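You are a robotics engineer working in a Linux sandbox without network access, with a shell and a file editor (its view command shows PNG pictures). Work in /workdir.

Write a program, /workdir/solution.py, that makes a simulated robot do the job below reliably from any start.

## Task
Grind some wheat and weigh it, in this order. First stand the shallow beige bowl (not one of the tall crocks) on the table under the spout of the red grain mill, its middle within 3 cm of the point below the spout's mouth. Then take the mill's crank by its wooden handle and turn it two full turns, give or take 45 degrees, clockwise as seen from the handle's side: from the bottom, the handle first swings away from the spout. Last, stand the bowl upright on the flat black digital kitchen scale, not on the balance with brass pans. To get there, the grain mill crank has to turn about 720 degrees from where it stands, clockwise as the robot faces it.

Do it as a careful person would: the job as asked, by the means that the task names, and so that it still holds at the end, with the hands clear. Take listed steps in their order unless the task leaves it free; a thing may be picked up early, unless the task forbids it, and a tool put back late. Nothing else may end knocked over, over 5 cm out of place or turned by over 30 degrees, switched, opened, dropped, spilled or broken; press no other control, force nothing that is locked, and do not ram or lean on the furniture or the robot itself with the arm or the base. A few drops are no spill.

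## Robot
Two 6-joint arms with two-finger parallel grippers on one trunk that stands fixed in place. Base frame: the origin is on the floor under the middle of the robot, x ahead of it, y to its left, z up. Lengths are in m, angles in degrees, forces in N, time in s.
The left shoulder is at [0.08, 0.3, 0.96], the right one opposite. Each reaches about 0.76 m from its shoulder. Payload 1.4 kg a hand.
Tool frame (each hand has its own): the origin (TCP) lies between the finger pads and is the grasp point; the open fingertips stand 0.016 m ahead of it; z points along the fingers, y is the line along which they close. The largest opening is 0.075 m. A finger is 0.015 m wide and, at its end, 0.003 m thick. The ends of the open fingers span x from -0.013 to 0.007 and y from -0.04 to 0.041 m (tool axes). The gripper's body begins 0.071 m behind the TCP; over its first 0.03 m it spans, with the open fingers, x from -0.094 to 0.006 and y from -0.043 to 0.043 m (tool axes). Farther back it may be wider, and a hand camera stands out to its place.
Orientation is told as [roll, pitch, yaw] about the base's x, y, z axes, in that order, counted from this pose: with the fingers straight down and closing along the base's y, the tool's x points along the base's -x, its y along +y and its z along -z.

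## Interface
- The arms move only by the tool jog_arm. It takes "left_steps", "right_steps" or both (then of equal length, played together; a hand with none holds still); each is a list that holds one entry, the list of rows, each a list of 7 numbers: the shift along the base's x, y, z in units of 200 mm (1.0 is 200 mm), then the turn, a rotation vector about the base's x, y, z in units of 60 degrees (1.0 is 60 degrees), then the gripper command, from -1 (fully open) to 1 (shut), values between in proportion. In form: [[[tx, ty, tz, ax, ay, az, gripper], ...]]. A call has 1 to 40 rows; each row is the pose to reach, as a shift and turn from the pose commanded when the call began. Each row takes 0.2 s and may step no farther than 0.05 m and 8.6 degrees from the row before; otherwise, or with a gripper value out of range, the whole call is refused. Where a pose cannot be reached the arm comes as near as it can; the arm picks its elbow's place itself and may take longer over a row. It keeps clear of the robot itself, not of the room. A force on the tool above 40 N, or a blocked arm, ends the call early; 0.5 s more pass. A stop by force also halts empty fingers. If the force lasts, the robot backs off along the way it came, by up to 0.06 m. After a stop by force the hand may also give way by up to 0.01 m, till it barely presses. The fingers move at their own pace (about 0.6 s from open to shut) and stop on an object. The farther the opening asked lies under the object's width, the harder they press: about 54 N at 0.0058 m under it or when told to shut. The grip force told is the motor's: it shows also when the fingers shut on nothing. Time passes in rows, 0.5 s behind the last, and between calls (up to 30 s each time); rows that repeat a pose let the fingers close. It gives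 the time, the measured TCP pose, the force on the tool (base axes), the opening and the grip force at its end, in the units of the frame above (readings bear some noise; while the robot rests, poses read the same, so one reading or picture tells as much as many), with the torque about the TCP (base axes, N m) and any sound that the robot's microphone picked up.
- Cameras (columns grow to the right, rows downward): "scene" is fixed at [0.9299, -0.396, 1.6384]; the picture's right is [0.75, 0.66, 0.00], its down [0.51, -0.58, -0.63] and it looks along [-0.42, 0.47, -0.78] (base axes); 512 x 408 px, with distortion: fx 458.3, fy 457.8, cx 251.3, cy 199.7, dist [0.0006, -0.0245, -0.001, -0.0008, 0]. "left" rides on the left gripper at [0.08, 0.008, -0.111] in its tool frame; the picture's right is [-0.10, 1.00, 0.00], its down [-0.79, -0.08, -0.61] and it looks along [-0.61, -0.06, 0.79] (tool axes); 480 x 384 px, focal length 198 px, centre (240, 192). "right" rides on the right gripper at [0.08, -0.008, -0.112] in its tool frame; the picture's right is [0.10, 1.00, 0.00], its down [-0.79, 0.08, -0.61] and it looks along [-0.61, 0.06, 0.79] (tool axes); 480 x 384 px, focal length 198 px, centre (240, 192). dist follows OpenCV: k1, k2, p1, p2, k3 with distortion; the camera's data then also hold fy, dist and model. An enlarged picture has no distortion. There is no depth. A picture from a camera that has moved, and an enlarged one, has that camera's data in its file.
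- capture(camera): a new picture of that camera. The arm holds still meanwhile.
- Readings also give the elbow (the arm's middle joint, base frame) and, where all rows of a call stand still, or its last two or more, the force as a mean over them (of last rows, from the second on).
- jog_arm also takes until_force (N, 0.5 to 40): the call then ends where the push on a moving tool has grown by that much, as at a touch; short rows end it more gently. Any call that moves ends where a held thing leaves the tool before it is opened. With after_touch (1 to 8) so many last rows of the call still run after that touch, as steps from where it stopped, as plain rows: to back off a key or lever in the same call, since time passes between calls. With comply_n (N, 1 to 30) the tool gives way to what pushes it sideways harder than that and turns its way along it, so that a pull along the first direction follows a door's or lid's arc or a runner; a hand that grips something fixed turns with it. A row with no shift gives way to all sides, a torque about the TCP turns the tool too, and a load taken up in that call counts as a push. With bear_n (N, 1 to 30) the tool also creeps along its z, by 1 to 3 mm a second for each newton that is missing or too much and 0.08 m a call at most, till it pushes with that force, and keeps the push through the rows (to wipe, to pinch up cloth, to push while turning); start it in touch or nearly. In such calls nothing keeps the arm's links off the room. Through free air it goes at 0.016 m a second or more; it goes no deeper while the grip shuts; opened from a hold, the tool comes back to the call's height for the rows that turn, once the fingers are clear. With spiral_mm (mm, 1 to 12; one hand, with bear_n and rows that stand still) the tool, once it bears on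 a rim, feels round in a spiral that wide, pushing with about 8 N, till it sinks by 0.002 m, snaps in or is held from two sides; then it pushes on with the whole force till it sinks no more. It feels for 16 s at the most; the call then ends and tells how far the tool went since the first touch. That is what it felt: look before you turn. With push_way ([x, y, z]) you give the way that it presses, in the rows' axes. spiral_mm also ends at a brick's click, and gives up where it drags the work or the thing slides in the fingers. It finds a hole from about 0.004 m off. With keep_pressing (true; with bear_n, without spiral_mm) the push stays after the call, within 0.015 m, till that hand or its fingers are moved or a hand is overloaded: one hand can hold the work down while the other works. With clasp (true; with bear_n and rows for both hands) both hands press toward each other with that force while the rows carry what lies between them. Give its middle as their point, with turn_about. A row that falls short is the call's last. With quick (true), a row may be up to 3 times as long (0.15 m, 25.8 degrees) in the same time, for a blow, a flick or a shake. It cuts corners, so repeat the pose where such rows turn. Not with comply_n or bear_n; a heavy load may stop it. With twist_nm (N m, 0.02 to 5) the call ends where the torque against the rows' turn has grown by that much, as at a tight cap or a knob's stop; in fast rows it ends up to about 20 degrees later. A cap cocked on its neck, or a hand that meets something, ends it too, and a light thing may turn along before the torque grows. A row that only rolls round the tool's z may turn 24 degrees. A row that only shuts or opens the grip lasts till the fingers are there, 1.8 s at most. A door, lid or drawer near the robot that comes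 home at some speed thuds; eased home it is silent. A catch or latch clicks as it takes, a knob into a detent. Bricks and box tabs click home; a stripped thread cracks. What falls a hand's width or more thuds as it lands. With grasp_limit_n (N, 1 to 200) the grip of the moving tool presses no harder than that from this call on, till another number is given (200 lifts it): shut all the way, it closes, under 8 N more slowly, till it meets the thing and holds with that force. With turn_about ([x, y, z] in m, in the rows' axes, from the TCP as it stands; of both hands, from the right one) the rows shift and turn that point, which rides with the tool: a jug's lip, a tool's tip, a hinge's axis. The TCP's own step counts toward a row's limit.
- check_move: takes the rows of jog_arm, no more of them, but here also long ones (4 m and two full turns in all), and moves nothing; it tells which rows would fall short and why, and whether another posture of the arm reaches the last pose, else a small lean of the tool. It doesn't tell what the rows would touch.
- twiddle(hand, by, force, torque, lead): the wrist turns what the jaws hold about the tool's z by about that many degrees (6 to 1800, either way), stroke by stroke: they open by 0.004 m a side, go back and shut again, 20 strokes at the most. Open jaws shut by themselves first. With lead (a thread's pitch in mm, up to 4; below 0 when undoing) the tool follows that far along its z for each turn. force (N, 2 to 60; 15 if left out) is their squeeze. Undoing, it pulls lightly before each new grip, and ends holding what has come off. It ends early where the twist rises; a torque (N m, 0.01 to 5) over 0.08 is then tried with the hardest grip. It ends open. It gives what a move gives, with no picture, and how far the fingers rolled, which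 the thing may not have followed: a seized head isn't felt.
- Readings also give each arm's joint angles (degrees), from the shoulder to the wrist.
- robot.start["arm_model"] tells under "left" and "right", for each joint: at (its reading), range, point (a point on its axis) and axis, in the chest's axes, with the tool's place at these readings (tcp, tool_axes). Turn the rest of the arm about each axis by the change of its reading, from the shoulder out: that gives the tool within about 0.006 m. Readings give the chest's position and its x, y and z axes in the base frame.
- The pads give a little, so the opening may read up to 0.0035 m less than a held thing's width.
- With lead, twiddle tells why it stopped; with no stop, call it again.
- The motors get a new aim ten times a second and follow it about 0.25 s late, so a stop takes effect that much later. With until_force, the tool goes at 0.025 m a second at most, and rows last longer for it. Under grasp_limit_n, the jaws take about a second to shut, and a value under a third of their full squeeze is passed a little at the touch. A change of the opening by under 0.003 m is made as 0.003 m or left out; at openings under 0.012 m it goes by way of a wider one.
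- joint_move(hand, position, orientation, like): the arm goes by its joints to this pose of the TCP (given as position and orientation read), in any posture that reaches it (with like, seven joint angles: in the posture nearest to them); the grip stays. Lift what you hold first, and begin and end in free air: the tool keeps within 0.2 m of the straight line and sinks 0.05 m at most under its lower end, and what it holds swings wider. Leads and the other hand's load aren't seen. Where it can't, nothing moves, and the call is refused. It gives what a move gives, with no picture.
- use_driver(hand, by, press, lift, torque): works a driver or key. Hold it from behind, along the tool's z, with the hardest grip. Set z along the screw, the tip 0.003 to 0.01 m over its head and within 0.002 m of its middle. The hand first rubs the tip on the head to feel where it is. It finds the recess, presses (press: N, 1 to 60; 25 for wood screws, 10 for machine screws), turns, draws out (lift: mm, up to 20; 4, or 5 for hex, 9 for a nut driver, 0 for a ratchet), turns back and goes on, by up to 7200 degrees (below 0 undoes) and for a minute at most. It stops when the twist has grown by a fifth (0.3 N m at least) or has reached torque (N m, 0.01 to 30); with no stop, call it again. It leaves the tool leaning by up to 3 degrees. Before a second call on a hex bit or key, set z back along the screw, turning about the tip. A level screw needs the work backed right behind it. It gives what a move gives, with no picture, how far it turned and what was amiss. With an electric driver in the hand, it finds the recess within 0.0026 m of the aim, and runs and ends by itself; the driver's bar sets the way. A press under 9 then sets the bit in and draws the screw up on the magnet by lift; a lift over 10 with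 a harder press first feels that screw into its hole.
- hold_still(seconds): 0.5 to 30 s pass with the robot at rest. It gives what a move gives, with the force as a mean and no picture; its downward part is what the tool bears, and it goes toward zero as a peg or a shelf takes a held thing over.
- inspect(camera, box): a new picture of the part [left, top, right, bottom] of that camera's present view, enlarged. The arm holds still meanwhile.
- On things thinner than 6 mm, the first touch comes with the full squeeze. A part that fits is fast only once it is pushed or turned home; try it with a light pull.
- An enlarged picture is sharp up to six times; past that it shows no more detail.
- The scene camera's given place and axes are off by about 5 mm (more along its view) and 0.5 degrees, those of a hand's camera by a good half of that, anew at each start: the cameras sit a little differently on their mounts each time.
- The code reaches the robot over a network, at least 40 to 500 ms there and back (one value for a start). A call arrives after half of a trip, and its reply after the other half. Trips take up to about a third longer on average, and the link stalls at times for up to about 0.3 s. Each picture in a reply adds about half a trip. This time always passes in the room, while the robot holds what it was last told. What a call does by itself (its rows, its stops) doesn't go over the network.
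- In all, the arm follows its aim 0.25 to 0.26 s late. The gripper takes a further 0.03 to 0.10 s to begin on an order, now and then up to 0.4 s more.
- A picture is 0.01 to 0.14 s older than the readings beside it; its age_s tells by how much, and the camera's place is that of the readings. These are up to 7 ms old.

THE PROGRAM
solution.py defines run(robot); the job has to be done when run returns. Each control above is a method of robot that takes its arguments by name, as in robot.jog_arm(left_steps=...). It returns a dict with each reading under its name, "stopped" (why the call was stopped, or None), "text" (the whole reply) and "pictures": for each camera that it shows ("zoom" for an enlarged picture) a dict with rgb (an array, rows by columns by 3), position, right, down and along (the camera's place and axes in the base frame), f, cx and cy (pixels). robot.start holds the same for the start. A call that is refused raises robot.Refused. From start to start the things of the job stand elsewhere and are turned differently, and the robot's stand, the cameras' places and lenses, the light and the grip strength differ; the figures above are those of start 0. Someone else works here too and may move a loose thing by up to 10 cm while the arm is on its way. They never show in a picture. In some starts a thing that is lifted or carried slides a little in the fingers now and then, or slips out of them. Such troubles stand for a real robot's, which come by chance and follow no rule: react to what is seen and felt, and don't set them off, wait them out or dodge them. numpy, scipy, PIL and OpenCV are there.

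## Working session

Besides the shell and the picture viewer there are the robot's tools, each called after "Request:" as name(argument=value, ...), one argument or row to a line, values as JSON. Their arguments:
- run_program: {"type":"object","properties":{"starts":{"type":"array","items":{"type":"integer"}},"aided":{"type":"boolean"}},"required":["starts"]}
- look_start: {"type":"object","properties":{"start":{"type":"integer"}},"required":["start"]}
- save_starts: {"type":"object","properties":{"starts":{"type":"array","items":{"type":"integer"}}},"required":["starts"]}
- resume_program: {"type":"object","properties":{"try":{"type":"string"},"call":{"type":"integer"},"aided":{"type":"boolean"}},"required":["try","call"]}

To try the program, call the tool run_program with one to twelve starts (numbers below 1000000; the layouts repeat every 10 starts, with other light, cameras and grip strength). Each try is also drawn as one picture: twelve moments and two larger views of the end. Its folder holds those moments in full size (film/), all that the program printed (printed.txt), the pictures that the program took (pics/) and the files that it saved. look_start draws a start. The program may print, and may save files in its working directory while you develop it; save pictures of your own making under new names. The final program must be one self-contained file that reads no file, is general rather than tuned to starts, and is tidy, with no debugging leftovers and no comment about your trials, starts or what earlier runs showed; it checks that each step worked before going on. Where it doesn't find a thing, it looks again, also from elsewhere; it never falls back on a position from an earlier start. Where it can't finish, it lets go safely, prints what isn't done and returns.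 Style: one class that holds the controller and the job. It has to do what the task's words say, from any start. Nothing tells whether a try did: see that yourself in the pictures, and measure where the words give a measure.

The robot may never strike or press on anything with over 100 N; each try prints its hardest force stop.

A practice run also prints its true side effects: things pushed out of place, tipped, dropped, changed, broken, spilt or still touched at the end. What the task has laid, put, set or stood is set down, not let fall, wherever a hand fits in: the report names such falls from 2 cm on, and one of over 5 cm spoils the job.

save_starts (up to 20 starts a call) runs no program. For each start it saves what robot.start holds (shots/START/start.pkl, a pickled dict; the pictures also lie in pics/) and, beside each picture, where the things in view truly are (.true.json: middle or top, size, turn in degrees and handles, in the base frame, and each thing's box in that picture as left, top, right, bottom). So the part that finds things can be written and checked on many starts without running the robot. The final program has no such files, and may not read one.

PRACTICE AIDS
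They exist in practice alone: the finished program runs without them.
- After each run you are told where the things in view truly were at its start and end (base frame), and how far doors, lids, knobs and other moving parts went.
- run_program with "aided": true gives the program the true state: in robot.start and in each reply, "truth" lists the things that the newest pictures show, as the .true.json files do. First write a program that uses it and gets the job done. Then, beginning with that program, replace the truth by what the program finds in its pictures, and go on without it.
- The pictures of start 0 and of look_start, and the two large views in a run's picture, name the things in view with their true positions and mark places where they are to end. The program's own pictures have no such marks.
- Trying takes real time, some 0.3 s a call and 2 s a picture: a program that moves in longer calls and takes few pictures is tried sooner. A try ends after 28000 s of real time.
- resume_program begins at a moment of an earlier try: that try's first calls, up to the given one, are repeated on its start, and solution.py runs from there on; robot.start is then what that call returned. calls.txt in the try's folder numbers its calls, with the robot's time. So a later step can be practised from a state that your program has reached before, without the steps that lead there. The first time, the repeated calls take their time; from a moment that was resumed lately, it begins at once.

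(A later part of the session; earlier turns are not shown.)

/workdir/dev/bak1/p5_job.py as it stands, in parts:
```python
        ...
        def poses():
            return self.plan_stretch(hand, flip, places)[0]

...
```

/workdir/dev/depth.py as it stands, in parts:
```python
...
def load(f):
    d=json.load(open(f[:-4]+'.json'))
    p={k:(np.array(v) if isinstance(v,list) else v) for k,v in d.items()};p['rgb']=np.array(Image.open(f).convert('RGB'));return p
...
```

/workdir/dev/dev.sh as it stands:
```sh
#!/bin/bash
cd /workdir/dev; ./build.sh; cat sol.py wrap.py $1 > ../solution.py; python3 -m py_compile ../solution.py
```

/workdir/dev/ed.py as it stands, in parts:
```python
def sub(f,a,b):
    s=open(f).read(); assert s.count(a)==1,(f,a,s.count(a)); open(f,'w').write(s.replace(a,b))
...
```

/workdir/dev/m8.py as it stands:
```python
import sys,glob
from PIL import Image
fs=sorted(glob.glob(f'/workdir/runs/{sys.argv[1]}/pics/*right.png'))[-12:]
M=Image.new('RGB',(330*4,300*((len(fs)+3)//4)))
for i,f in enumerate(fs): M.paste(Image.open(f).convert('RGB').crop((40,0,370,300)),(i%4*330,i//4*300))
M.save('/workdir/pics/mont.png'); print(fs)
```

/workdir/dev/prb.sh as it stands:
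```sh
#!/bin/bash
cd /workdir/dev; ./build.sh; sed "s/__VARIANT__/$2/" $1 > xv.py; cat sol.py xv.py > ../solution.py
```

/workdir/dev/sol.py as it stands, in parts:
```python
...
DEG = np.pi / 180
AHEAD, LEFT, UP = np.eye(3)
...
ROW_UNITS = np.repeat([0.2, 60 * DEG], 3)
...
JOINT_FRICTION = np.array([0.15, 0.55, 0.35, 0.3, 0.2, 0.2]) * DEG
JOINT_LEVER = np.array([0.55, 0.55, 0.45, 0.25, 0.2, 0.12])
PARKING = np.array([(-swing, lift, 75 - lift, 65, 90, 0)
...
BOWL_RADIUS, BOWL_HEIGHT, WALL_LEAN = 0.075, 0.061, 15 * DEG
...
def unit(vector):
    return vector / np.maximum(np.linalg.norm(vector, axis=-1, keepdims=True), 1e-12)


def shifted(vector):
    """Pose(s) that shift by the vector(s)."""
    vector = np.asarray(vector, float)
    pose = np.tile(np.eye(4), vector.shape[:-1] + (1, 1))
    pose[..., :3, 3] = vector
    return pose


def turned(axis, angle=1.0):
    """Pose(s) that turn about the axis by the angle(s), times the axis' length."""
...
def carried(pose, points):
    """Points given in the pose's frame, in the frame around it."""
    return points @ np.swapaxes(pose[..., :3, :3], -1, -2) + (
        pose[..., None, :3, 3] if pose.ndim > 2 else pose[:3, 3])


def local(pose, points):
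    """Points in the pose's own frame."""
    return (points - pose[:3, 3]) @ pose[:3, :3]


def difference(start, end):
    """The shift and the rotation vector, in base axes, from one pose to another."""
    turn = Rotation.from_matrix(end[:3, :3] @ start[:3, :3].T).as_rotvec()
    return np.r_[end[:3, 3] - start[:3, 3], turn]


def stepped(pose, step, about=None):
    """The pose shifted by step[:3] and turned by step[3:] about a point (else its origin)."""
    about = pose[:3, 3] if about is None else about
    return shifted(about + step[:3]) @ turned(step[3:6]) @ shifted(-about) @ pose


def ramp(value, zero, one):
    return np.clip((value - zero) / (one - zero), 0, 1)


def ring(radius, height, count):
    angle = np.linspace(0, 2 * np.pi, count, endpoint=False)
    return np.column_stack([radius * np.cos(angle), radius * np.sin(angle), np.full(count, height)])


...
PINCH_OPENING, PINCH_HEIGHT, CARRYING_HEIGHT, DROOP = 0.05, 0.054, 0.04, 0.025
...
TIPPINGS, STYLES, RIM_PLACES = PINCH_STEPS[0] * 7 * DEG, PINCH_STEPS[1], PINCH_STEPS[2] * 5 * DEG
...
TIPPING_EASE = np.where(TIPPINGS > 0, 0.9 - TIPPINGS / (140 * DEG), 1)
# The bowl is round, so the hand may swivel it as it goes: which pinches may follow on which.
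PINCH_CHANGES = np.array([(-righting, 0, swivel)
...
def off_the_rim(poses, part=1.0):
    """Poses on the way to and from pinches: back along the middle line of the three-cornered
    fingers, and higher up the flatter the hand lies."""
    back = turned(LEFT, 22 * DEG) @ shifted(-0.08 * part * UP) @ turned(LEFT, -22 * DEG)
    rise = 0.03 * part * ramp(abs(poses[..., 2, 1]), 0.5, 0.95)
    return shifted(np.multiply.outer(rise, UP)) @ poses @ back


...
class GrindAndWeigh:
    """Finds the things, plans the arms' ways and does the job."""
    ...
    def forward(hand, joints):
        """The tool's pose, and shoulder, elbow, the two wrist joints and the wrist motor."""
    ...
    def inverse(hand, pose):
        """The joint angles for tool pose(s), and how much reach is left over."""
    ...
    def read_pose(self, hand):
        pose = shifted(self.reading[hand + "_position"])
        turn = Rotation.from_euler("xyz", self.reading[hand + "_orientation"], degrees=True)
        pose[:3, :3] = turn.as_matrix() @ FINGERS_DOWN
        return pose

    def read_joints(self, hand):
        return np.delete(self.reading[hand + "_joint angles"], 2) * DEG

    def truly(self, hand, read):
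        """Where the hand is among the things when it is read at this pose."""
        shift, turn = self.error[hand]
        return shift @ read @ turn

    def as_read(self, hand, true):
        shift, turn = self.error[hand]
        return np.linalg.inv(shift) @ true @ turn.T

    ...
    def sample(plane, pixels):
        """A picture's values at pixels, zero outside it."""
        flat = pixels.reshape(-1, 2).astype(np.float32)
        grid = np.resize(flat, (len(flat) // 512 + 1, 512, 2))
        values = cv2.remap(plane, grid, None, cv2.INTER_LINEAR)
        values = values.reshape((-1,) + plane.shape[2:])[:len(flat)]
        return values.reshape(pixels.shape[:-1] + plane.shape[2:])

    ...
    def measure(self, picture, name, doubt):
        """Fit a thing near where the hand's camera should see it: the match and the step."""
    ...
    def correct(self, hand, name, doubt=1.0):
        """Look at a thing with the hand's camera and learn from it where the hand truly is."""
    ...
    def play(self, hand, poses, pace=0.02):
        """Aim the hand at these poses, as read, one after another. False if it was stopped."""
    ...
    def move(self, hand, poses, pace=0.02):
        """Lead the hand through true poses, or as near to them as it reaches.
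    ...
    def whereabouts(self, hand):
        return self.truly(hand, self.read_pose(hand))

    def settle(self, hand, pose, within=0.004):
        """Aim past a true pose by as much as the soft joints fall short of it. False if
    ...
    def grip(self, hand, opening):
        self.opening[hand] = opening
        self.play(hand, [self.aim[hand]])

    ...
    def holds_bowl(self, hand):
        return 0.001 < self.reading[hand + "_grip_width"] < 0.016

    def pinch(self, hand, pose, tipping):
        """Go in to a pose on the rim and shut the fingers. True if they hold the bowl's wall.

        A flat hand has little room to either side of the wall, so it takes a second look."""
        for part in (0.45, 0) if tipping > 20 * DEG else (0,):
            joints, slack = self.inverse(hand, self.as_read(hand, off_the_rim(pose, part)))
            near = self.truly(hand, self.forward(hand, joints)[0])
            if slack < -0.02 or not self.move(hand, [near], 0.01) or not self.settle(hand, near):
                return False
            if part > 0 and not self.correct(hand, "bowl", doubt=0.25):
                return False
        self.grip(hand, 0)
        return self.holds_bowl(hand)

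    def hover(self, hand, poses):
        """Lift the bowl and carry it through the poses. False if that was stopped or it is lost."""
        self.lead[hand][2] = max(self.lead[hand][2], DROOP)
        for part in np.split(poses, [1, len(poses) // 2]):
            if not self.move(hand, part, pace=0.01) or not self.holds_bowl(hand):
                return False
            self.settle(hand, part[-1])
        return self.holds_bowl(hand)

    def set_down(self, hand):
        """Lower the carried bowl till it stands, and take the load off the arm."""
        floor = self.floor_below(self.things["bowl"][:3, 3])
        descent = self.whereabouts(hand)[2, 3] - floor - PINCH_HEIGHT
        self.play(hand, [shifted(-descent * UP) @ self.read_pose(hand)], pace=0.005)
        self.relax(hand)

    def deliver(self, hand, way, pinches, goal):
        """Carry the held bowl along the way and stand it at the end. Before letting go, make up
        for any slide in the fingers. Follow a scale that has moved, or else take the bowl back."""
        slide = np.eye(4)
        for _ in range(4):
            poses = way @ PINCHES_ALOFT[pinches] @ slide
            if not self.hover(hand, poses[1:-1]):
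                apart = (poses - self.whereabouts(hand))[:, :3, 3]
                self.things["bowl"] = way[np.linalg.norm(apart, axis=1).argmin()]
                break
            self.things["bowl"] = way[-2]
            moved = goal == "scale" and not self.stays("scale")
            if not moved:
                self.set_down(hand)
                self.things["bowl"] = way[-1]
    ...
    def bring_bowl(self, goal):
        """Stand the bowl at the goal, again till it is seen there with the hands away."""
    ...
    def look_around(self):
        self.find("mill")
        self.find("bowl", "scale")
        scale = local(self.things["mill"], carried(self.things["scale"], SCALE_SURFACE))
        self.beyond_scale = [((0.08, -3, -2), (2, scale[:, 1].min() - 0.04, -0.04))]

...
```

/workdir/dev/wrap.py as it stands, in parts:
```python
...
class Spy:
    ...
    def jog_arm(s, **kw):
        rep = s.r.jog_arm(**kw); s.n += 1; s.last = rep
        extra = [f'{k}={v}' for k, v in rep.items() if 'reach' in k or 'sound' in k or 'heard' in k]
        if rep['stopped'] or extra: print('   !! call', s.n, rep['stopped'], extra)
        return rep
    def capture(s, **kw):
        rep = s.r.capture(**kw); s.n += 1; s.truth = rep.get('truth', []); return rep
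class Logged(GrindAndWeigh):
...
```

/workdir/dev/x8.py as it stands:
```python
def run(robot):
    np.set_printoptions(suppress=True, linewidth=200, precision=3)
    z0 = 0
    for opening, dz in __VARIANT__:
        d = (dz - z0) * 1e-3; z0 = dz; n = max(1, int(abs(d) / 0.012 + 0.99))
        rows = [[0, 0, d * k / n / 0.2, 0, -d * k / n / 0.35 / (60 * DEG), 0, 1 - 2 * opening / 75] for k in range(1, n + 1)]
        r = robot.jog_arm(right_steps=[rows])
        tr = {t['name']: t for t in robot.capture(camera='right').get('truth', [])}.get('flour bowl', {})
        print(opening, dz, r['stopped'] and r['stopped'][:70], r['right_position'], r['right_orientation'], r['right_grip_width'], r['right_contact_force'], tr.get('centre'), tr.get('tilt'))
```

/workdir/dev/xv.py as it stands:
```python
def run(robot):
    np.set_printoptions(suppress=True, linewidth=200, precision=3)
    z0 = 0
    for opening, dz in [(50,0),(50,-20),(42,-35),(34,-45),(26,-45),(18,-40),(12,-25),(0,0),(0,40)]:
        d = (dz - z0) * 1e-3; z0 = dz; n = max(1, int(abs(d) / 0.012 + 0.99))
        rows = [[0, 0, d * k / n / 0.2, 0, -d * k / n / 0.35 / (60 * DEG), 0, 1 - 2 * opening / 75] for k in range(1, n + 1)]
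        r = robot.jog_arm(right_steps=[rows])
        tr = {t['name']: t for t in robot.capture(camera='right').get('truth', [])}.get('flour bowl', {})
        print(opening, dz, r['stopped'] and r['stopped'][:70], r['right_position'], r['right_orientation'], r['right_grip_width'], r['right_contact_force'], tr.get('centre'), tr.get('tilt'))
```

View /workdir/pics/mont.png

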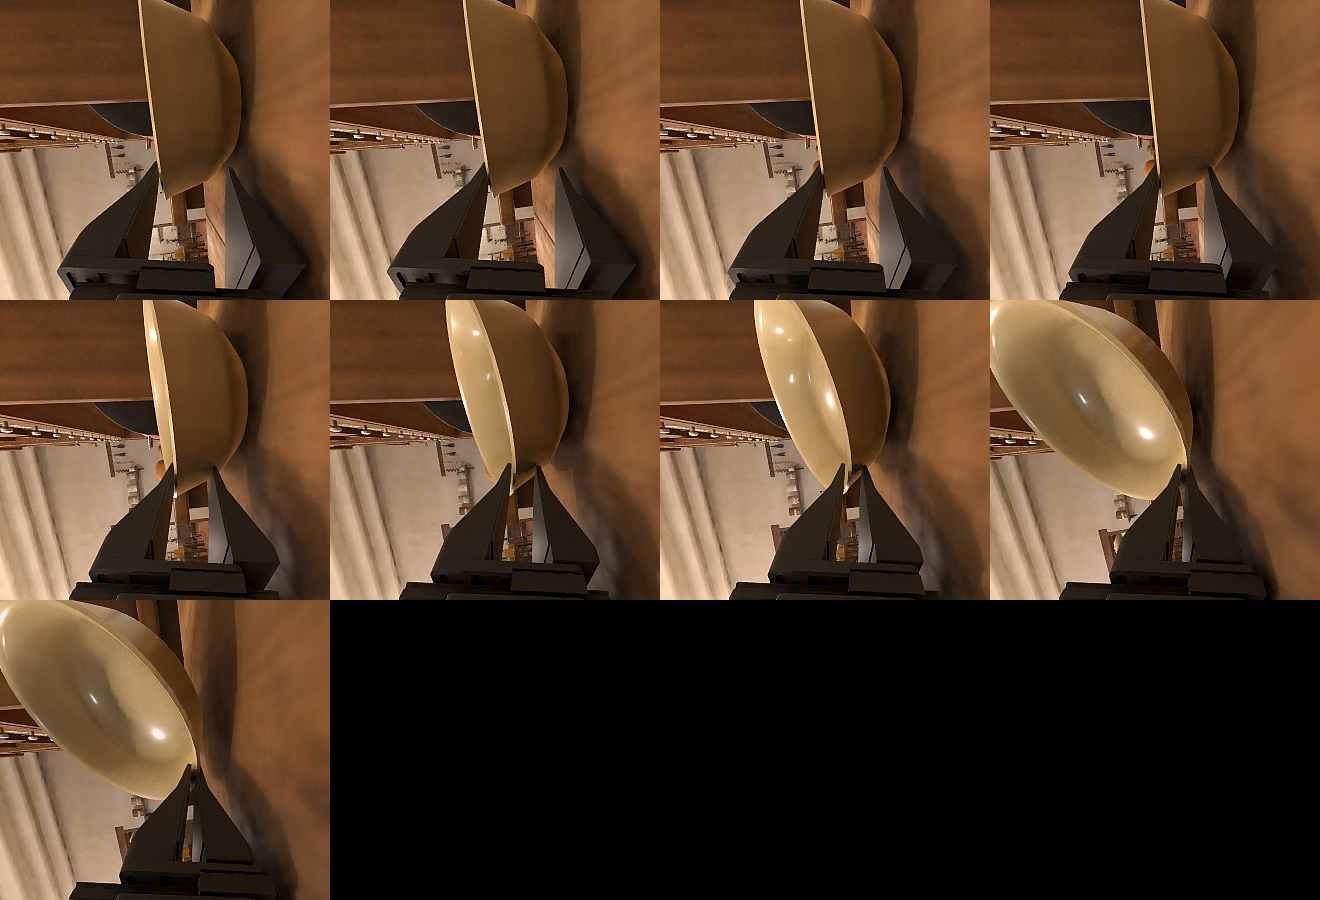

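```bash
cd /workdir/dev; ./prb.sh x8.py "[(44,-30),(40,-60),(38,-80),(34,-95),(28,-100),(22,-95),(14,-75),(0,-20),(0,40)]"
```

```text
(no output)
```

Request:
resume_program(
  try="036_start24",
  call=22,
  aided=true,
)

```text
start 24: the program ran to its end; ended at 63 s after 18 calls; force stops 0; side effects: flour bowl tipped; flour bowl is still touched; picture: runs/038_start24/film.png
truly, at the start (base frame, m): flour bowl middle [0.904, -0.306, 0.871], turned -161.0 degrees; grain mill catching spot top [0.704, -0.159, 0.84], turned -135.0 degrees; grain mill crank middle [0.66, 0.061, 0.952], turned to -0.0 degrees (shut 0.0, open 360.0); kitchen scale pan top [0.543, -0.337, 0.858], turned 45.0 degrees; kitchen scale middle [0.556, -0.349, 0.849], turned 45.0 degrees; kitchen scale tare button middle [0.655, -0.371, 0.859], slid to -0.0 (shut 0.0, open 0.002)
truly, at the end (base frame, m): flour bowl middle [0.893, -0.311, 0.902], turned -161.0 degrees; grain mill catching spot top [0.704, -0.159, 0.84], turned -135.0 degrees; grain mill crank middle [0.66, 0.061, 0.952], turned to -0.0 degrees (shut 0.0, open 360.0); kitchen scale pan top [0.543, -0.337, 0.858], turned 45.0 degrees; kitchen scale tare button middle [0.655, -0.371, 0.859], slid to -0.0 (shut 0.0, open 0.002); kitchen scale middle [0.556, -0.349, 0.849], turned 45.0 degrees; coffee crock middle [1.107, -0.392, 0.9], turned -135.0 degrees; flour crock middle [0.838, -0.646, 0.925], turned -135.0 degrees
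truly, parts that move: grain mill crank turns from 0 (shut) to 360 (open) degrees: -0 at the start, -0 to -0 on the way, -0 at the end; kitchen scale tare button slides from 0 (shut) to 2 (open) mm: -0 at the start, -0 to -0 on the way, -0 at the end
44 -30 None [0.8351, -0.3068, 0.8808] [-80.3, -10.0, 108.6] 0.0439 [-2.7, -0.5, 2.6] [0.91, -0.305, 0.871] 0
40 -60 None [0.8347, -0.3067, 0.8758] [-79.7, -10.0, 108.6] 0.0403 [-2.5, -0.1, -0.5] [0.91, -0.305, 0.871] 0
38 -80 None [0.8365, -0.3071, 0.8919] [-81.2, -9.0, 108.8] 0.0376 [-0.6, -0.9, 3.7] [0.91, -0.305, 0.871] 0
34 -95 None [0.8362, -0.3069, 0.8879] [-80.8, -9.0, 108.8] 0.0347 [-0.3, 0.8, 1.5] [0.91, -0.306, 0.871] 0
28 -100 None [0.8382, -0.307, 0.9116] [-83.3, -7.9, 109.2] 0.0281 [-4.1, -0.6, 4.5] [0.912, -0.306, 0.874] 5
22 -95 None [0.8358, -0.3064, 0.8903] [-81.1, -9.1, 109.0] 0.0224 [4.1, -0.9, 1.6] [0.916, -0.306, 0.876] 8
14 -75 None [0.8305, -0.3055, 0.8736] [-79.7, -10.1, 108.8] 0.0145 [13.2, -0.2, -2.4] [0.916, -0.308, 0.885] 24
0 -20 None [0.8219, -0.3073, 0.8685] [-79.6, -11.4, 108.4] 0.0036 [-3.4, -0.8, 0.8] [0.895, -0.31, 0.901] 56
0 40 stopped in row 5 (right hand): the arm was blocked; the commanded pose [0.82, -0.3057, 0.8685] [-80.0, -12.9, 108.3] 0.0036 [1.9, -0.2, -0.6] [0.893, -0.311, 0.902] 56
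```

```bash
cd /workdir/dev; python m8.py 038_start24
```

```text
['/workdir/runs/038_start24/pics/032_right.png', '/workdir/runs/038_start24/pics/034_right.png', '/workdir/runs/038_start24/pics/036_right.png', '/workdir/runs/038_start24/pics/038_right.png', '/workdir/runs/038_start24/pics/041_right.png', '/workdir/runs/038_start24/pics/043_right.png', '/workdir/runs/038_start24/pics/045_right.png', '/workdir/runs/038_start24/pics/047_right.png', '/workdir/runs/038_start24/pics/050_right.png']
```

View /workdir/pics/mont.png

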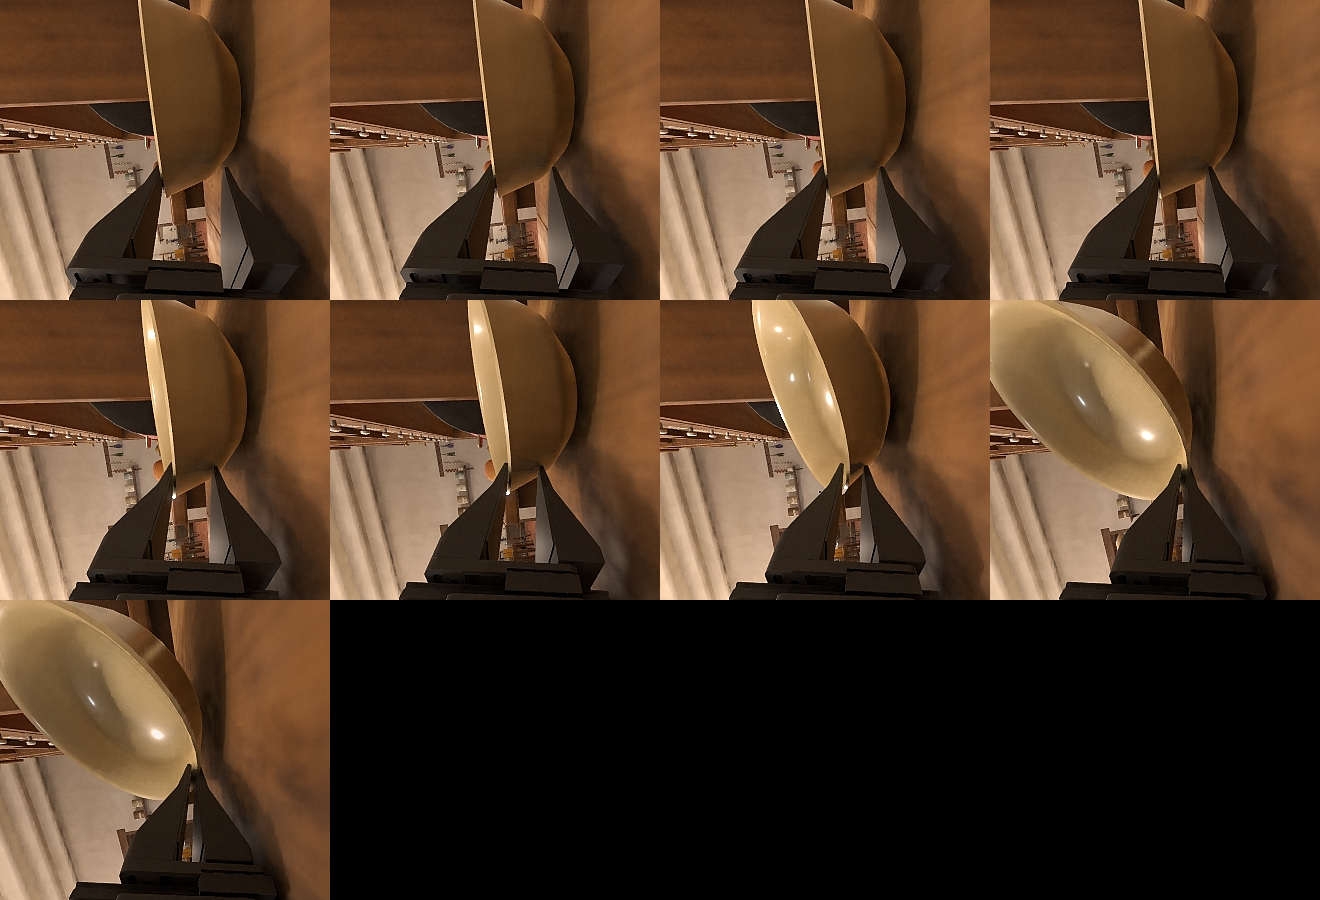

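```bash
cd /workdir/dev; export OMP_NUM_THREADS=1; python - <<'EOF'
import pickle, numpy as np
np.set_printoptions(suppress=True,precision=1,linewidth=200)
for r in ['036_start104','036_start24']:
    print(r)
    for hand,n,a0,aims,q0,q1,w,ok in pickle.load(open(f'../runs/{r}/moves.pkl','rb')):
        if hand=='right' and 13<n<35: print(n,'aim',np.degrees(aims[-1]),'off',np.degrees(q1-aims[-1]),w)
EOF
```

```text
036_start104
14 aim [ -0.7  52.2  86.5 -44.1  72.8 -77.9] off [ 0.2  1.3 -0.3  0.5  0.  -0.2] 0.0499
15 aim [ -0.   53.6  82.9 -39.4  73.8 -81.8] off [-0.1 -0.   0.3 -0.9  0.1  0.2] 0.0499
16 aim [ -0.1  53.9  82.4 -37.9  73.2 -82.4] off [-0.1 -0.4  0.5 -0.6  0.5  0.1] 0.0499
17 aim [ -0.8  66.5  63.5 -31.6  72.7 -82.5] off [ 0.2 -0.9  0.9 -0.9  0.4  0.2] 0.0499
18 aim [ -0.7  67.2  62.7 -31.1  73.1 -82.6] off [ 0.1 -0.7  0.6 -0.8  0.1  0.1] 0.0499
20 aim [ -1.1  87.3  26.3 -14.5  72.8 -82.3] off [ 0.2 -1.   0.7 -0.7 -0.  -0.3] 0.0499
25 aim [ -1.2  77.5  38.4 -17.8  72.9 -82.6] off [ 0.2  2.9 -0.3  4.3 -0.2  0.8] 0.0044
26 aim [ -1.3  80.4  35.7 -22.6  73.  -83.1] off [0.2 0.8 1.2 6.2 0.  1.3] 0.0044
27 aim [ -1.2  80.1  35.1 -25.3  72.5 -83.7] off [0.2 1.3 1.1 6.3 0.1 1.5] 0.0044
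28 aim [ -1.4  79.8  36.7 -26.9  73.1 -83.9] off [ 0.1  1.7 -0.3  6.1 -0.4  1.6] 0.0044
29 aim [  1.6  43.4  78.5  -3.8  66.4 -84.1] off [-0.1  2.8  0.2  5.6 -0.1  1.2] 0.0044
30 aim [  1.5  46.6  74.1  -2.   65.2 -84.3] off [0.  0.7 1.5 4.3 0.7 1.3] 0.0044
31 aim [  1.5  47.7  73.3  -1.4  64.7 -84.1] off [-0.   0.7  1.8  4.   0.6  1.1] 0.0044
32 aim [ 13.1  40.2  56.7  50.1  74.3 -62.9] off [-0.   0.2  1.6  2.  -0.3  0.6] 0.0044
33 aim [ 12.6  41.9  57.   50.4  73.4 -62. ] off [0.2 0.8 0.1 2.8 0.1 0.6] 0.0044
34 aim [ 12.5  41.4  58.2  49.3  72.9 -62.2] off [ 0.2  1.3  0.1  3.  -0.   0.8] 0.0044
036_start24
14 aim [ -3.9  55.   80.2 -39.   66.7 -79.8] off [ 0.2 -0.2 -0.1  0.8  0.4 -0.4] 0.0502
15 aim [ -3.   55.4  78.9 -36.1  67.3 -83.3] off [-0.1 -0.5  0.7 -0.4  0.   0.3] 0.0502
16 aim [ -2.9  68.8  58.5 -29.   67.4 -83.3] off [-0.1 -1.3  1.6 -1.3  0.   0.3] 0.0502
17 aim [ -2.7  69.3  57.6 -27.3  67.3 -84.1] off [-0.2 -1.1  1.  -0.7 -0.1  0.1] 0.0502
19 aim [ -2.1  91.2  17.8  -9.6  67.7 -83.5] off [-0.2 -1.9  1.  -2.2 -0.1 -0.3] 0.0498
20 aim [ -2.2  91.9  17.8  -8.3  67.9 -83.6] off [-0.1 -0.2 -0.9 -0.3 -0.4 -0.2] 0.0502
21 aim [ -2.1  90.5  18.1  -9.4  68.1 -83.6] off [-0.2 -1.9  4.2 -1.9 -0.1 -0.2] 0.0502
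22 aim [ -2.   91.3  17.8  -9.6  67.6 -83.6] off [-0.2 -2.4  4.9 -2.7  0.2 -0.3] 0.0498
27 aim [ -2.   91.3  17.8  -9.6  67.6 -83.6] off [-0.2 -2.5  4.2 -1.9 -0.4 -0.4] 0.0502
28 aim [ -2.3  56.   77.4 -34.2  67.  -83.9] off [ 0.1  0.7 -0.5  1.1  0.2 -0.2] 0.0502
32 aim [-85. -30. 105.  65.  90.   0.] off [-0.1  0.4 -0.6 -0.3 -0.2 -0.3] 0.0502
```

```bash
cd /workdir/dev; cat > x8.py <<'EOF'
def run(robot):
    np.set_printoptions(suppress=True, linewidth=200, precision=3)
    q0 = np.array([-2., 91.3, 17.8, -9.6, 67.6, -83.6]) * DEG; SAG = np.array([0, 1.4, 0.9, 5.5, 0, 0]) * DEG; s0 = 0
    fk = lambda s: GrindAndWeigh.forward('right', q0 + s * SAG)[0]
    for opening, s in __VARIANT__:
        n = max(1, int(abs(s - s0) / 0.3 + 0.99))
        rows = [(difference(fk(s0), fk(s0 + (s - s0) * k / n)) / ROW_UNITS).tolist() + [1 - 2 * opening / 75] for k in range(1, n + 1)]; s0 = s
        r = robot.jog_arm(right_steps=[rows])
        tr = {t['name']: t for t in robot.capture(camera='right').get('truth', [])}.get('flour bowl', {})
        print(opening, s, r['stopped'] and r['stopped'][:70], [k for k in r if 'reach' in k], r['right_position'], r['right_orientation'], np.delete(r['right_joint angles'], 2), r['right_grip_width'], r['right_contact_force'], tr.get('centre'), tr.get('tilt'))
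EOF
./prb.sh x8.py "[(44,0.6),(40,1.1),(38,1.5),(34,1.9),(28,2.1),(22,2.1),(14,1.6),(0,0.5),(0,-1)]"
```

```text
(no output)
```

Request:
resume_program(
  try="036_start24",
  call=22,
  aided=true,
)

```text
start 24: the program ran to its end; ended at 61 s after 18 calls; force stops 0; side effects: none; picture: runs/039_start24/film.png
truly, at the start (base frame, m): flour bowl middle [0.904, -0.306, 0.871], turned -161.0 degrees; grain mill catching spot top [0.704, -0.159, 0.84], turned -135.0 degrees; grain mill crank middle [0.66, 0.061, 0.952], turned to -0.0 degrees (shut 0.0, open 360.0); kitchen scale pan top [0.543, -0.337, 0.858], turned 45.0 degrees; kitchen scale middle [0.556, -0.349, 0.849], turned 45.0 degrees; kitchen scale tare button middle [0.655, -0.371, 0.859], slid to -0.0 (shut 0.0, open 0.002)
truly, at the end (base frame, m): flour bowl middle [0.927, -0.305, 0.871], turned -163.0 degrees; grain mill crank middle [0.66, 0.061, 0.952], turned to -0.0 degrees (shut 0.0, open 360.0); kitchen scale pan top [0.543, -0.337, 0.858], turned 45.0 degrees; kitchen scale tare button middle [0.655, -0.371, 0.859], slid to -0.0 (shut 0.0, open 0.002); coffee crock middle [1.107, -0.392, 0.9], turned -135.0 degrees; kitchen scale middle [0.556, -0.349, 0.849], turned 45.0 degrees; flour crock middle [0.838, -0.646, 0.925], turned -135.0 degrees
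truly, parts that move: grain mill crank turns from 0 (shut) to 360 (open) degrees: -0 at the start, -0 to -0 on the way, -0 at the end; kitchen scale tare button slides from 0 (shut) to 2 (open) mm: -0 at the start, -0 to -0 on the way, -0 at the end
44 0.6 None [] [0.8348, -0.3069, 0.8848] [-80.3, -9.9, 108.8] [ -2.2  90.3  19.1  -9.1  67.7 -83.9] 0.0439 [3.7, -0.6, 1.0] [0.91, -0.305, 0.871] 0
40 1.1 None [] [0.8349, -0.3069, 0.8848] [-80.3, -9.4, 108.7] [ -2.2  90.3  19.3  -9.3  67.8 -84.4] 0.0403 [3.9, 0.2, 0.5] [0.91, -0.306, 0.871] 0
38 1.5 None [] [0.8347, -0.3072, 0.8848] [-79.7, -9.3, 108.6] [ -2.2  90.4  18.6  -7.9  67.9 -84.7] 0.038 [3.7, -0.5, 3.4] [0.91, -0.306, 0.871] 1
34 1.9 None [] [0.8346, -0.3073, 0.8844] [-79.5, -9.2, 108.6] [ -2.2  90.5  18.2  -7.5  67.9 -84.9] 0.0343 [-4.7, 0.3, 8.3] [0.91, -0.306, 0.872] 2
28 2.1 stopped in row 1 (right hand): the arm was blocked (hand on something  [] [0.8355, -0.308, 0.8934] [-80.4, -8.6, 108.7] [ -2.2  89.3  19.6  -8.7  67.9 -85.2] 0.0284 [-2.5, 0.2, 0.6] [0.913, -0.306, 0.871] 0
22 2.1 None [] [0.8357, -0.3078, 0.8962] [-80.2, -8.5, 108.7] [ -2.2  89.4  18.7  -7.6  67.9 -85.3] 0.0224 [-2.0, 0.9, 1.2] [0.914, -0.306, 0.871] 0
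14 1.6 None ['right hand out of reach, approached as far as the arm can'] [0.8372, -0.3081, 0.9025] [-81.4, -8.3, 108.9] [ -2.2  90.7  15.6  -7.2  67.9 -85.1] 0.0142 [0.8, -0.4, 0.2] [0.925, -0.305, 0.871] 0
0 0.5 None ['right hand out of reach, approached as far as the arm can'] [0.8364, -0.309, 0.8908] [-80.9, -8.5, 108.8] [ -2.3  93.   13.   -6.4  67.9 -85.1] 0.0 [-1.9, 0.8, -3.2] [0.926, -0.305, 0.871] 0
0 -1 None ['right hand out of reach, approached as far as the arm can'] [0.8404, -0.3078, 0.9321] [-87.1, -6.2, 109.6] [ -2.2  92.3  11.4 -10.6  68.  -84.9] 0.0 [-2.8, 0.1, -2.0] [0.927, -0.305, 0.871] 0
```

```bash
cd /workdir/dev; python m8.py 039_start24
```

```text
['/workdir/runs/039_start24/pics/032_right.png', '/workdir/runs/039_start24/pics/034_right.png', '/workdir/runs/039_start24/pics/036_right.png', '/workdir/runs/039_start24/pics/039_right.png', '/workdir/runs/039_start24/pics/041_right.png', '/workdir/runs/039_start24/pics/043_right.png', '/workdir/runs/039_start24/pics/045_right.png', '/workdir/runs/039_start24/pics/047_right.png', '/workdir/runs/039_start24/pics/050_right.png']
```

View /workdir/pics/mont.png

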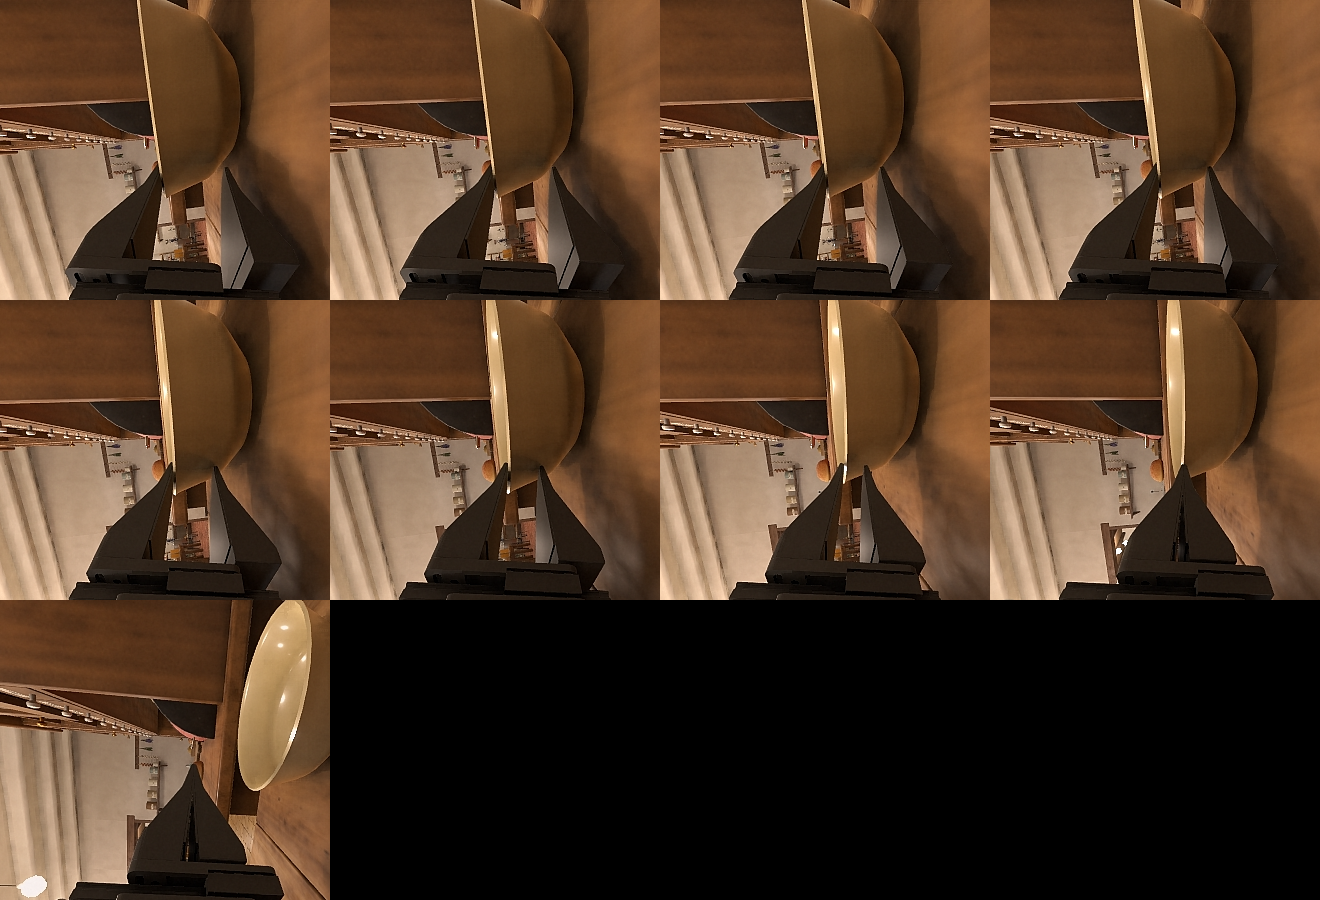

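```bash
cd /workdir/dev; mkdir -p bak7; cp p?_*.py sol.py bak7/; cat ed.py; grep -n "JOINT_LEVER =" p*.py; grep -n "def pinch(" p*.py; python - <<'EOF'
from ed import *
sub('p1_head.py', "JOINT_LEVER = np", "JOINT_SAG = np.array([0, 1.4, 0.9, 5.5, 0, 0]) * DEG  # stretched out, with the bowl\nJOINT_LEVER = np")
sub('p5_job.py', '''        A flat hand has little room to either side of the wall, so it takes a second look."""
        for part in (0.45, 0) if tipping > 20 * DEG else (0,):
            joints, slack = self.inverse(hand, self.as_read(hand, off_the_rim(pose, part)))
            near = self.truly(hand, self.forward(hand, joints)[0])
            if slack < -0.02 or not self.move(hand, [near], 0.01) or not self.settle(hand, near):
                return False
            if part > 0 and not self.correct(hand, "bowl", doubt=0.25):
                return False
        self.grip(hand, 0)
        return self.holds_bowl(hand)

    def hover(self, hand, poses):
        """Lift the bowl and carry it through the poses. False if that was stopped or it is lost."""
        self.lead[hand][2] = max(self.lead[hand][2], DROOP)
        for part in np.split(poses, [1, len(poses) // 2]):
''', '''        A flat hand has little room to either side of the wall, so it takes a second look."""
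        tips, flatness = tipping > 20 * DEG, ramp(tipping, 35 * DEG, 56 * DEG)
        for part in (0.45, -0.12 * flatness) if tips else (0,):
            joints, slack = self.inverse(hand, self.as_read(hand, off_the_rim(pose, part)))
            near = self.truly(hand, self.forward(hand, joints)[0])
            if (slack < -0.02 - 0.01 * flatness or not self.move(hand, [near], 0.01 / (1 + flatness))
                    or not self.settle(hand, near)):
                return False
            if part > 0 and not self.correct(hand, "bowl", doubt=0.25):
                return False
        if tips:
            self.tip_in(hand, flatness * JOINT_SAG)
        else:
            self.grip(hand, 0)
        return self.holds_bowl(hand)

    def tip_in(self, hand, sag):
        """Shut the fingers by degrees while the inner one bears on the rim, so that the bowl
        tips into the grip and isn't squeezed out. Then be ready for its weight."""
        joints, pose = self.read_joints(hand), self.read_pose(hand)
        for opening, bearing in TIPPING_IN:
            self.opening[hand] = opening
            self.play(hand, [self.forward(hand, joints + bearing * sag)[0]])
        self.lead[hand] = difference(pose, self.forward(hand, joints - sag)[0])

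    def hover(self, hand, poses, aloft):
        """Carry the bowl through the poses, after lifting it unless the pinch has done that.
        False if that was stopped or the bowl is lost."""
        self.lead[hand][2] = max(self.lead[hand][2], DROOP)
        for part in np.split(poses, [len(poses) // 2] if aloft else [1, len(poses) // 2]):
''')
sub('p5_job.py', "if not self.hover(hand, poses[1:-1]):", "if not self.hover(hand, poses[1:-1], aloft=TIPPINGS[pinches[0]] > 45 * DEG):")
sub('p1_head.py', "# The bowl is round, so", "TIPPING_IN = ((0.048, 0.9), (0.04, 1.2), (0.032, 1.2), (0.024, 1.2), (0.017, 1), (0.011, 0.5), (0, -0.4))\n# The bowl is round, so")
EOF
cat > x7.py <<'EOF'
SHOTS = []; OUT = []
def shot(s, hand, label):
    picture = s.picture(hand); tr = {t['name']: t for t in s.robot.truth}.get('flour bowl')
    SHOTS.append((label, picture, tr, s.whereabouts(hand), s.state(hand)))
def evaluate(s):
    s.hidden = lambda p, pts, px: s.sample(p['gripper'], px) > 0
    for label, picture, tr, T, state in SHOTS:
        if tr is None: OUT.append(f'{label}: no truth'); continue
        way = unit(np.cross(UP, np.array(tr['centre']) - T[:3, 3]))
        s.things['bowl'] = shifted(tr['centre']) @ turned(way, -tr['tilt'] * DEG) @ shifted(-0.0305 * UP)
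        m, st = s.measure(picture, 'bowl', 1.0); B = stepped(s.things['bowl'], st, picture['position'])
        rim = local(T, carried(B, ring(BOWL_RADIUS, BOWL_HEIGHT, 720))); k = np.where((rim[:, 2] < 0.04) & (abs(rim[:, 1]) < 0.045), abs(rim[:, 0]), 9).argmin()
        OUT.append(f"{label}: m{m:.2f} depth {16 - rim[k, 2] * 1e3:.0f} y {rim[k, 1] * 1e3:.0f} bowl {tr['centre']} tilt {tr['tilt']} {state.split(' F[')[0]}")
class Done(Exception): pass
_tip = Logged.tip_in
def tip_in(s, hand, sag):
    shot(s, hand, f'flat {sag[3] / JOINT_SAG[3]:.1f} before'); _tip(s, hand, sag); shot(s, hand, 'shut')
Logged.tip_in = tip_in
_hover = Logged.hover
def hover(s, hand, poses, aloft):
    r = _hover(s, hand, poses, aloft); shot(s, hand, f'carried {r}'); raise Done
Logged.hover = hover
def MAIN(job):
    try: job.look_around(); job.bring_bowl('mill')
    except (Done, RuntimeError): pass
    evaluate(job); print(' | '.join(OUT))
EOF
./dev.sh x7.py
```

```text
def sub(f,a,b):
    s=open(f).read(); assert s.count(a)==1,(f,a,s.count(a)); open(f,'w').write(s.replace(a,b))
def between(f,a,b,new):
    s=open(f).read(); i=s.index(a); j=s.index(b,i); open(f,'w').write(s[:i]+new+s[j:])
p1_head.py:28:JOINT_LEVER = np.array([0.55, 0.55, 0.45, 0.25, 0.2, 0.12])
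p5_job.py:108:    def pinch(self, hand, pose, tipping):
```

Request:
run_program(
  starts=[124,104,24,64,4],
  aided=true,
)

```text
start 124: the program ran to its end; ended at 84 s after 36 calls; force stops 0; side effects: flour bowl is still touched; picture: runs/040_start124/film.png
truly, at the start (base frame, m): flour bowl middle [0.904, -0.306, 0.871], turned -161.0 degrees; grain mill catching spot top [0.704, -0.159, 0.84], turned -135.0 degrees; grain mill crank middle [0.66, 0.061, 0.952], turned to -0.0 degrees (shut 0.0, open 360.0); kitchen scale pan top [0.543, -0.337, 0.858], turned 45.0 degrees; kitchen scale middle [0.556, -0.349, 0.849], turned 45.0 degrees; kitchen scale tare button middle [0.655, -0.371, 0.859], slid to -0.0 (shut 0.0, open 0.002)
truly, at the end (base frame, m): flour bowl middle [0.654, -0.175, 0.91], turned -166.0 degrees; grain mill crank middle [0.66, 0.061, 0.952], turned to -0.0 degrees (shut 0.0, open 360.0); kitchen scale pan top [0.543, -0.337, 0.858], turned 45.0 degrees; kitchen scale middle [0.556, -0.349, 0.849], turned 45.0 degrees; kitchen scale tare button middle [0.655, -0.371, 0.859], slid to -0.0 (shut 0.0, open 0.002); utensil drawer middle [0.596, -0.375, 0.712], slid to 0.0 (shut 0.0, open 0.319)
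truly, parts that move: grain mill crank turns from 0 (shut) to 360 (open) degrees: -0 at the start, -0 to -0 on the way, -0 at the end; kitchen scale tare button slides from 0 (shut) to 2 (open) mm: -0 at the start, -0 to -0 on the way, -0 at the end; utensil drawer slides from 0 (shut) to 319 (open) mm: 0 at the start, 0 to 0 on the way, 0 at the end
> carry:1
flat 1.0 before: m0.73 depth 37 y -18 bowl [0.904, -0.306, 0.871] tilt 0 P[ 0.836 -0.306  0.884] off[ 2  0 17  0 -2  0] | shut: m0.75 depth 24 y -0 bowl [0.889, -0.305, 0.906] tilt 57 P[ 0.833 -0.306  0.867] off[ -5  -1 -37   1   6   0] | carried True: m0.88 depth 28 y 1 bowl [0.655, -0.175, 0.911] tilt 4 P[ 0.586 -0.164  0.94 ] off[-13  -3 -12   0   4   0]

start 104: the program ran to its end; ended at 82 s after 37 calls; force stops 0; side effects: flour bowl is still touched; picture: runs/040_start104/film.png
truly, at the start (base frame, m): flour bowl middle [0.904, -0.306, 0.871], turned -161.0 degrees; grain mill catching spot top [0.704, -0.159, 0.84], turned -135.0 degrees; grain mill crank middle [0.66, 0.061, 0.952], turned to -0.0 degrees (shut 0.0, open 360.0); kitchen scale pan top [0.543, -0.337, 0.858], turned 45.0 degrees; kitchen scale middle [0.556, -0.349, 0.849], turned 45.0 degrees; kitchen scale tare button middle [0.655, -0.371, 0.859], slid to -0.0 (shut 0.0, open 0.002)
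truly, at the end (base frame, m): flour bowl middle [0.655, -0.176, 0.907], turned -167.0 degrees; grain mill catching spot top [0.704, -0.159, 0.84], turned -135.0 degrees; grain mill crank middle [0.66, 0.061, 0.952], turned to -0.0 degrees (shut 0.0, open 360.0); kitchen scale pan top [0.543, -0.337, 0.858], turned 45.0 degrees; kitchen scale middle [0.556, -0.349, 0.849], turned 45.0 degrees; kitchen scale tare button middle [0.655, -0.371, 0.859], slid to -0.0 (shut 0.0, open 0.002); utensil drawer middle [0.596, -0.375, 0.712], slid to 0.0 (shut 0.0, open 0.319)
truly, parts that move: grain mill crank turns from 0 (shut) to 360 (open) degrees: -0 at the start, -0 to -0 on the way, -0 at the end; kitchen scale tare button slides from 0 (shut) to 2 (open) mm: -0 at the start, -0 to -0 on the way, -0 at the end; utensil drawer slides from 0 (shut) to 319 (open) mm: 0 at the start, 0 to 0 on the way, 0 at the end
> carry:1
flat 1.0 before: m0.65 depth 33 y -18 bowl [0.905, -0.306, 0.871] tilt 0 P[ 0.835 -0.308  0.889] off[ 0  2  7  0 -1  0] | shut: m0.75 depth 25 y -0 bowl [0.892, -0.308, 0.905] tilt 57 P[ 0.831 -0.307  0.869] off[ -6   1 -42   1   7   0] | carried True: m0.81 depth 27 y -0 bowl [0.655, -0.176, 0.907] tilt 4 P[ 0.585 -0.169  0.939] off[-14  -2 -26  -1   6   0]

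start 24: the program ran to its end; ended at 75 s after 40 calls; force stops 0; side effects: flour bowl is still touched; picture: runs/040_start24/film.png
truly, at the start (base frame, m): flour bowl middle [0.904, -0.306, 0.871], turned -161.0 degrees; grain mill catching spot top [0.704, -0.159, 0.84], turned -135.0 degrees; grain mill crank middle [0.66, 0.061, 0.952], turned to -0.0 degrees (shut 0.0, open 360.0); kitchen scale pan top [0.543, -0.337, 0.858], turned 45.0 degrees; kitchen scale middle [0.556, -0.349, 0.849], turned 45.0 degrees; kitchen scale tare button middle [0.655, -0.371, 0.859], slid to -0.0 (shut 0.0, open 0.002)
truly, at the end (base frame, m): flour bowl middle [0.663, -0.18, 0.912], turned -172.0 degrees; grain mill crank middle [0.66, 0.061, 0.952], turned to -0.0 degrees (shut 0.0, open 360.0); kitchen scale pan top [0.543, -0.337, 0.858], turned 45.0 degrees; kitchen scale middle [0.556, -0.349, 0.849], turned 45.0 degrees; kitchen scale tare button middle [0.655, -0.371, 0.859], slid to -0.0 (shut 0.0, open 0.002); utensil drawer middle [0.596, -0.375, 0.712], slid to 0.0 (shut 0.0, open 0.319)
truly, parts that move: grain mill crank turns from 0 (shut) to 360 (open) degrees: -0 at the start, -0 to -0 on the way, -0 at the end; kitchen scale tare button slides from 0 (shut) to 2 (open) mm: -0 at the start, -0 to -0 on the way, -0 at the end; utensil drawer slides from 0 (shut) to 319 (open) mm: 0 at the start, 0 to 0 on the way, 0 at the end
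> carry:1
flat 1.0 before: m0.79 depth 16 y -26 bowl [0.91, -0.305, 0.871] tilt 0 P[ 0.835 -0.309  0.886] off[ 0 -2  8  0 -1  0] | shut: m0.79 depth 21 y -3 bowl [0.892, -0.309, 0.903] tilt 57 P[ 0.83  -0.309  0.867] off[ -7  -1 -39   1   7   0] | carried True: m0.86 depth 20 y -3 bowl [0.663, -0.18, 0.912] tilt 5 P[ 0.593 -0.171  0.944] off[-11  -3 -14  -1   4   0]

start 64: the program ran to its end; ended at 84 s after 36 calls; force stops 0; side effects: flour bowl is still touched; picture: runs/040_start64/film.png
truly, at the start (base frame, m): flour bowl middle [0.904, -0.306, 0.871], turned -161.0 degrees; grain mill catching spot top [0.704, -0.159, 0.84], turned -135.0 degrees; grain mill crank middle [0.66, 0.061, 0.952], turned to -0.0 degrees (shut 0.0, open 360.0); kitchen scale pan top [0.543, -0.337, 0.858], turned 45.0 degrees; kitchen scale middle [0.556, -0.349, 0.849], turned 45.0 degrees; kitchen scale tare button middle [0.655, -0.371, 0.859], slid to -0.0 (shut 0.0, open 0.002)
truly, at the end (base frame, m): flour bowl middle [0.695, -0.168, 0.898], turned -117.0 degrees; grain mill crank middle [0.66, 0.061, 0.952], turned to -0.0 degrees (shut 0.0, open 360.0); kitchen scale pan top [0.543, -0.337, 0.858], turned 45.0 degrees; kitchen scale tare button middle [0.655, -0.371, 0.859], slid to -0.0 (shut 0.0, open 0.002); kitchen scale middle [0.556, -0.349, 0.849], turned 45.0 degrees; utensil drawer middle [0.596, -0.375, 0.712], slid to 0.0 (shut 0.0, open 0.319)
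truly, parts that move: grain mill crank turns from 0 (shut) to 360 (open) degrees: -0 at the start, -0 to -0 on the way, -0 at the end; kitchen scale tare button slides from 0 (shut) to 2 (open) mm: -0 at the start, -0 to -0 on the way, -0 at the end; utensil drawer slides from 0 (shut) to 319 (open) mm: 0 at the start, 0 to 0 on the way, 0 at the end
> carry:1
flat 1.0 before: m0.83 depth 23 y 18 bowl [0.904, -0.306, 0.871] tilt 0 P[ 0.836 -0.318  0.893] off[ 3  1 23  0 -4  0] | shut: m0.93 depth 17 y -3 bowl [0.89, -0.308, 0.915] tilt 59 P[ 0.835 -0.318  0.884] off[ -3   0 -28  -1   5   0] | carried True: m0.90 depth 12 y -4 bowl [0.695, -0.168, 0.898] tilt 8 P[ 0.65  -0.217  0.941] off[-13  -6 -22  -2   4   0]

start 4: the program ran to its end; ended at 74 s after 35 calls; force stops 0; side effects: flour bowl is still touched; picture: runs/040_start4/film.png
truly, at the start (base frame, m): flour bowl middle [0.904, -0.306, 0.871], turned -161.0 degrees; grain mill catching spot top [0.704, -0.159, 0.84], turned -135.0 degrees; grain mill crank middle [0.66, 0.061, 0.952], turned to -0.0 degrees (shut 0.0, open 360.0); kitchen scale pan top [0.543, -0.337, 0.858], turned 45.0 degrees; kitchen scale middle [0.556, -0.349, 0.849], turned 45.0 degrees; kitchen scale tare button middle [0.655, -0.371, 0.859], slid to -0.0 (shut 0.0, open 0.002)
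truly, at the end (base frame, m): flour bowl middle [0.657, -0.182, 0.9], turned -172.0 degrees; grain mill catching spot top [0.704, -0.159, 0.84], turned -135.0 degrees; grain mill crank middle [0.66, 0.061, 0.952], turned to -0.0 degrees (shut 0.0, open 360.0); kitchen scale pan top [0.543, -0.337, 0.858], turned 45.0 degrees; kitchen scale middle [0.556, -0.349, 0.849], turned 45.0 degrees; kitchen scale tare button middle [0.655, -0.371, 0.859], slid to -0.0 (shut 0.0, open 0.002); utensil drawer middle [0.596, -0.375, 0.712], slid to 0.0 (shut 0.0, open 0.319)
truly, parts that move: grain mill crank turns from 0 (shut) to 360 (open) degrees: -0 at the start, -0 to -0 on the way, -0 at the end; kitchen scale tare button slides from 0 (shut) to 2 (open) mm: -0 at the start, -0 to -0 on the way, -0 at the end; utensil drawer slides from 0 (shut) to 319 (open) mm: 0 at the start, 0 to 0 on the way, 0 at the end
> carry:1 !!:1
flat 1.0 before: m0.81 depth 23 y -17 bowl [0.904, -0.306, 0.871] tilt 0 P[ 0.836 -0.309  0.885] off[ 5 -3 30 -1 -4  0] | shut: m0.73 depth 19 y 3 bowl [0.892, -0.309, 0.907] tilt 58 P[ 0.833 -0.308  0.868] off[ -6   0 -37   1   6   0] | carried True: m0.86 depth 19 y 4 bowl [0.657, -0.182, 0.9] tilt 3 P[ 0.589 -0.171  0.932] off[-13  -4 -15   0   4   0]
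```

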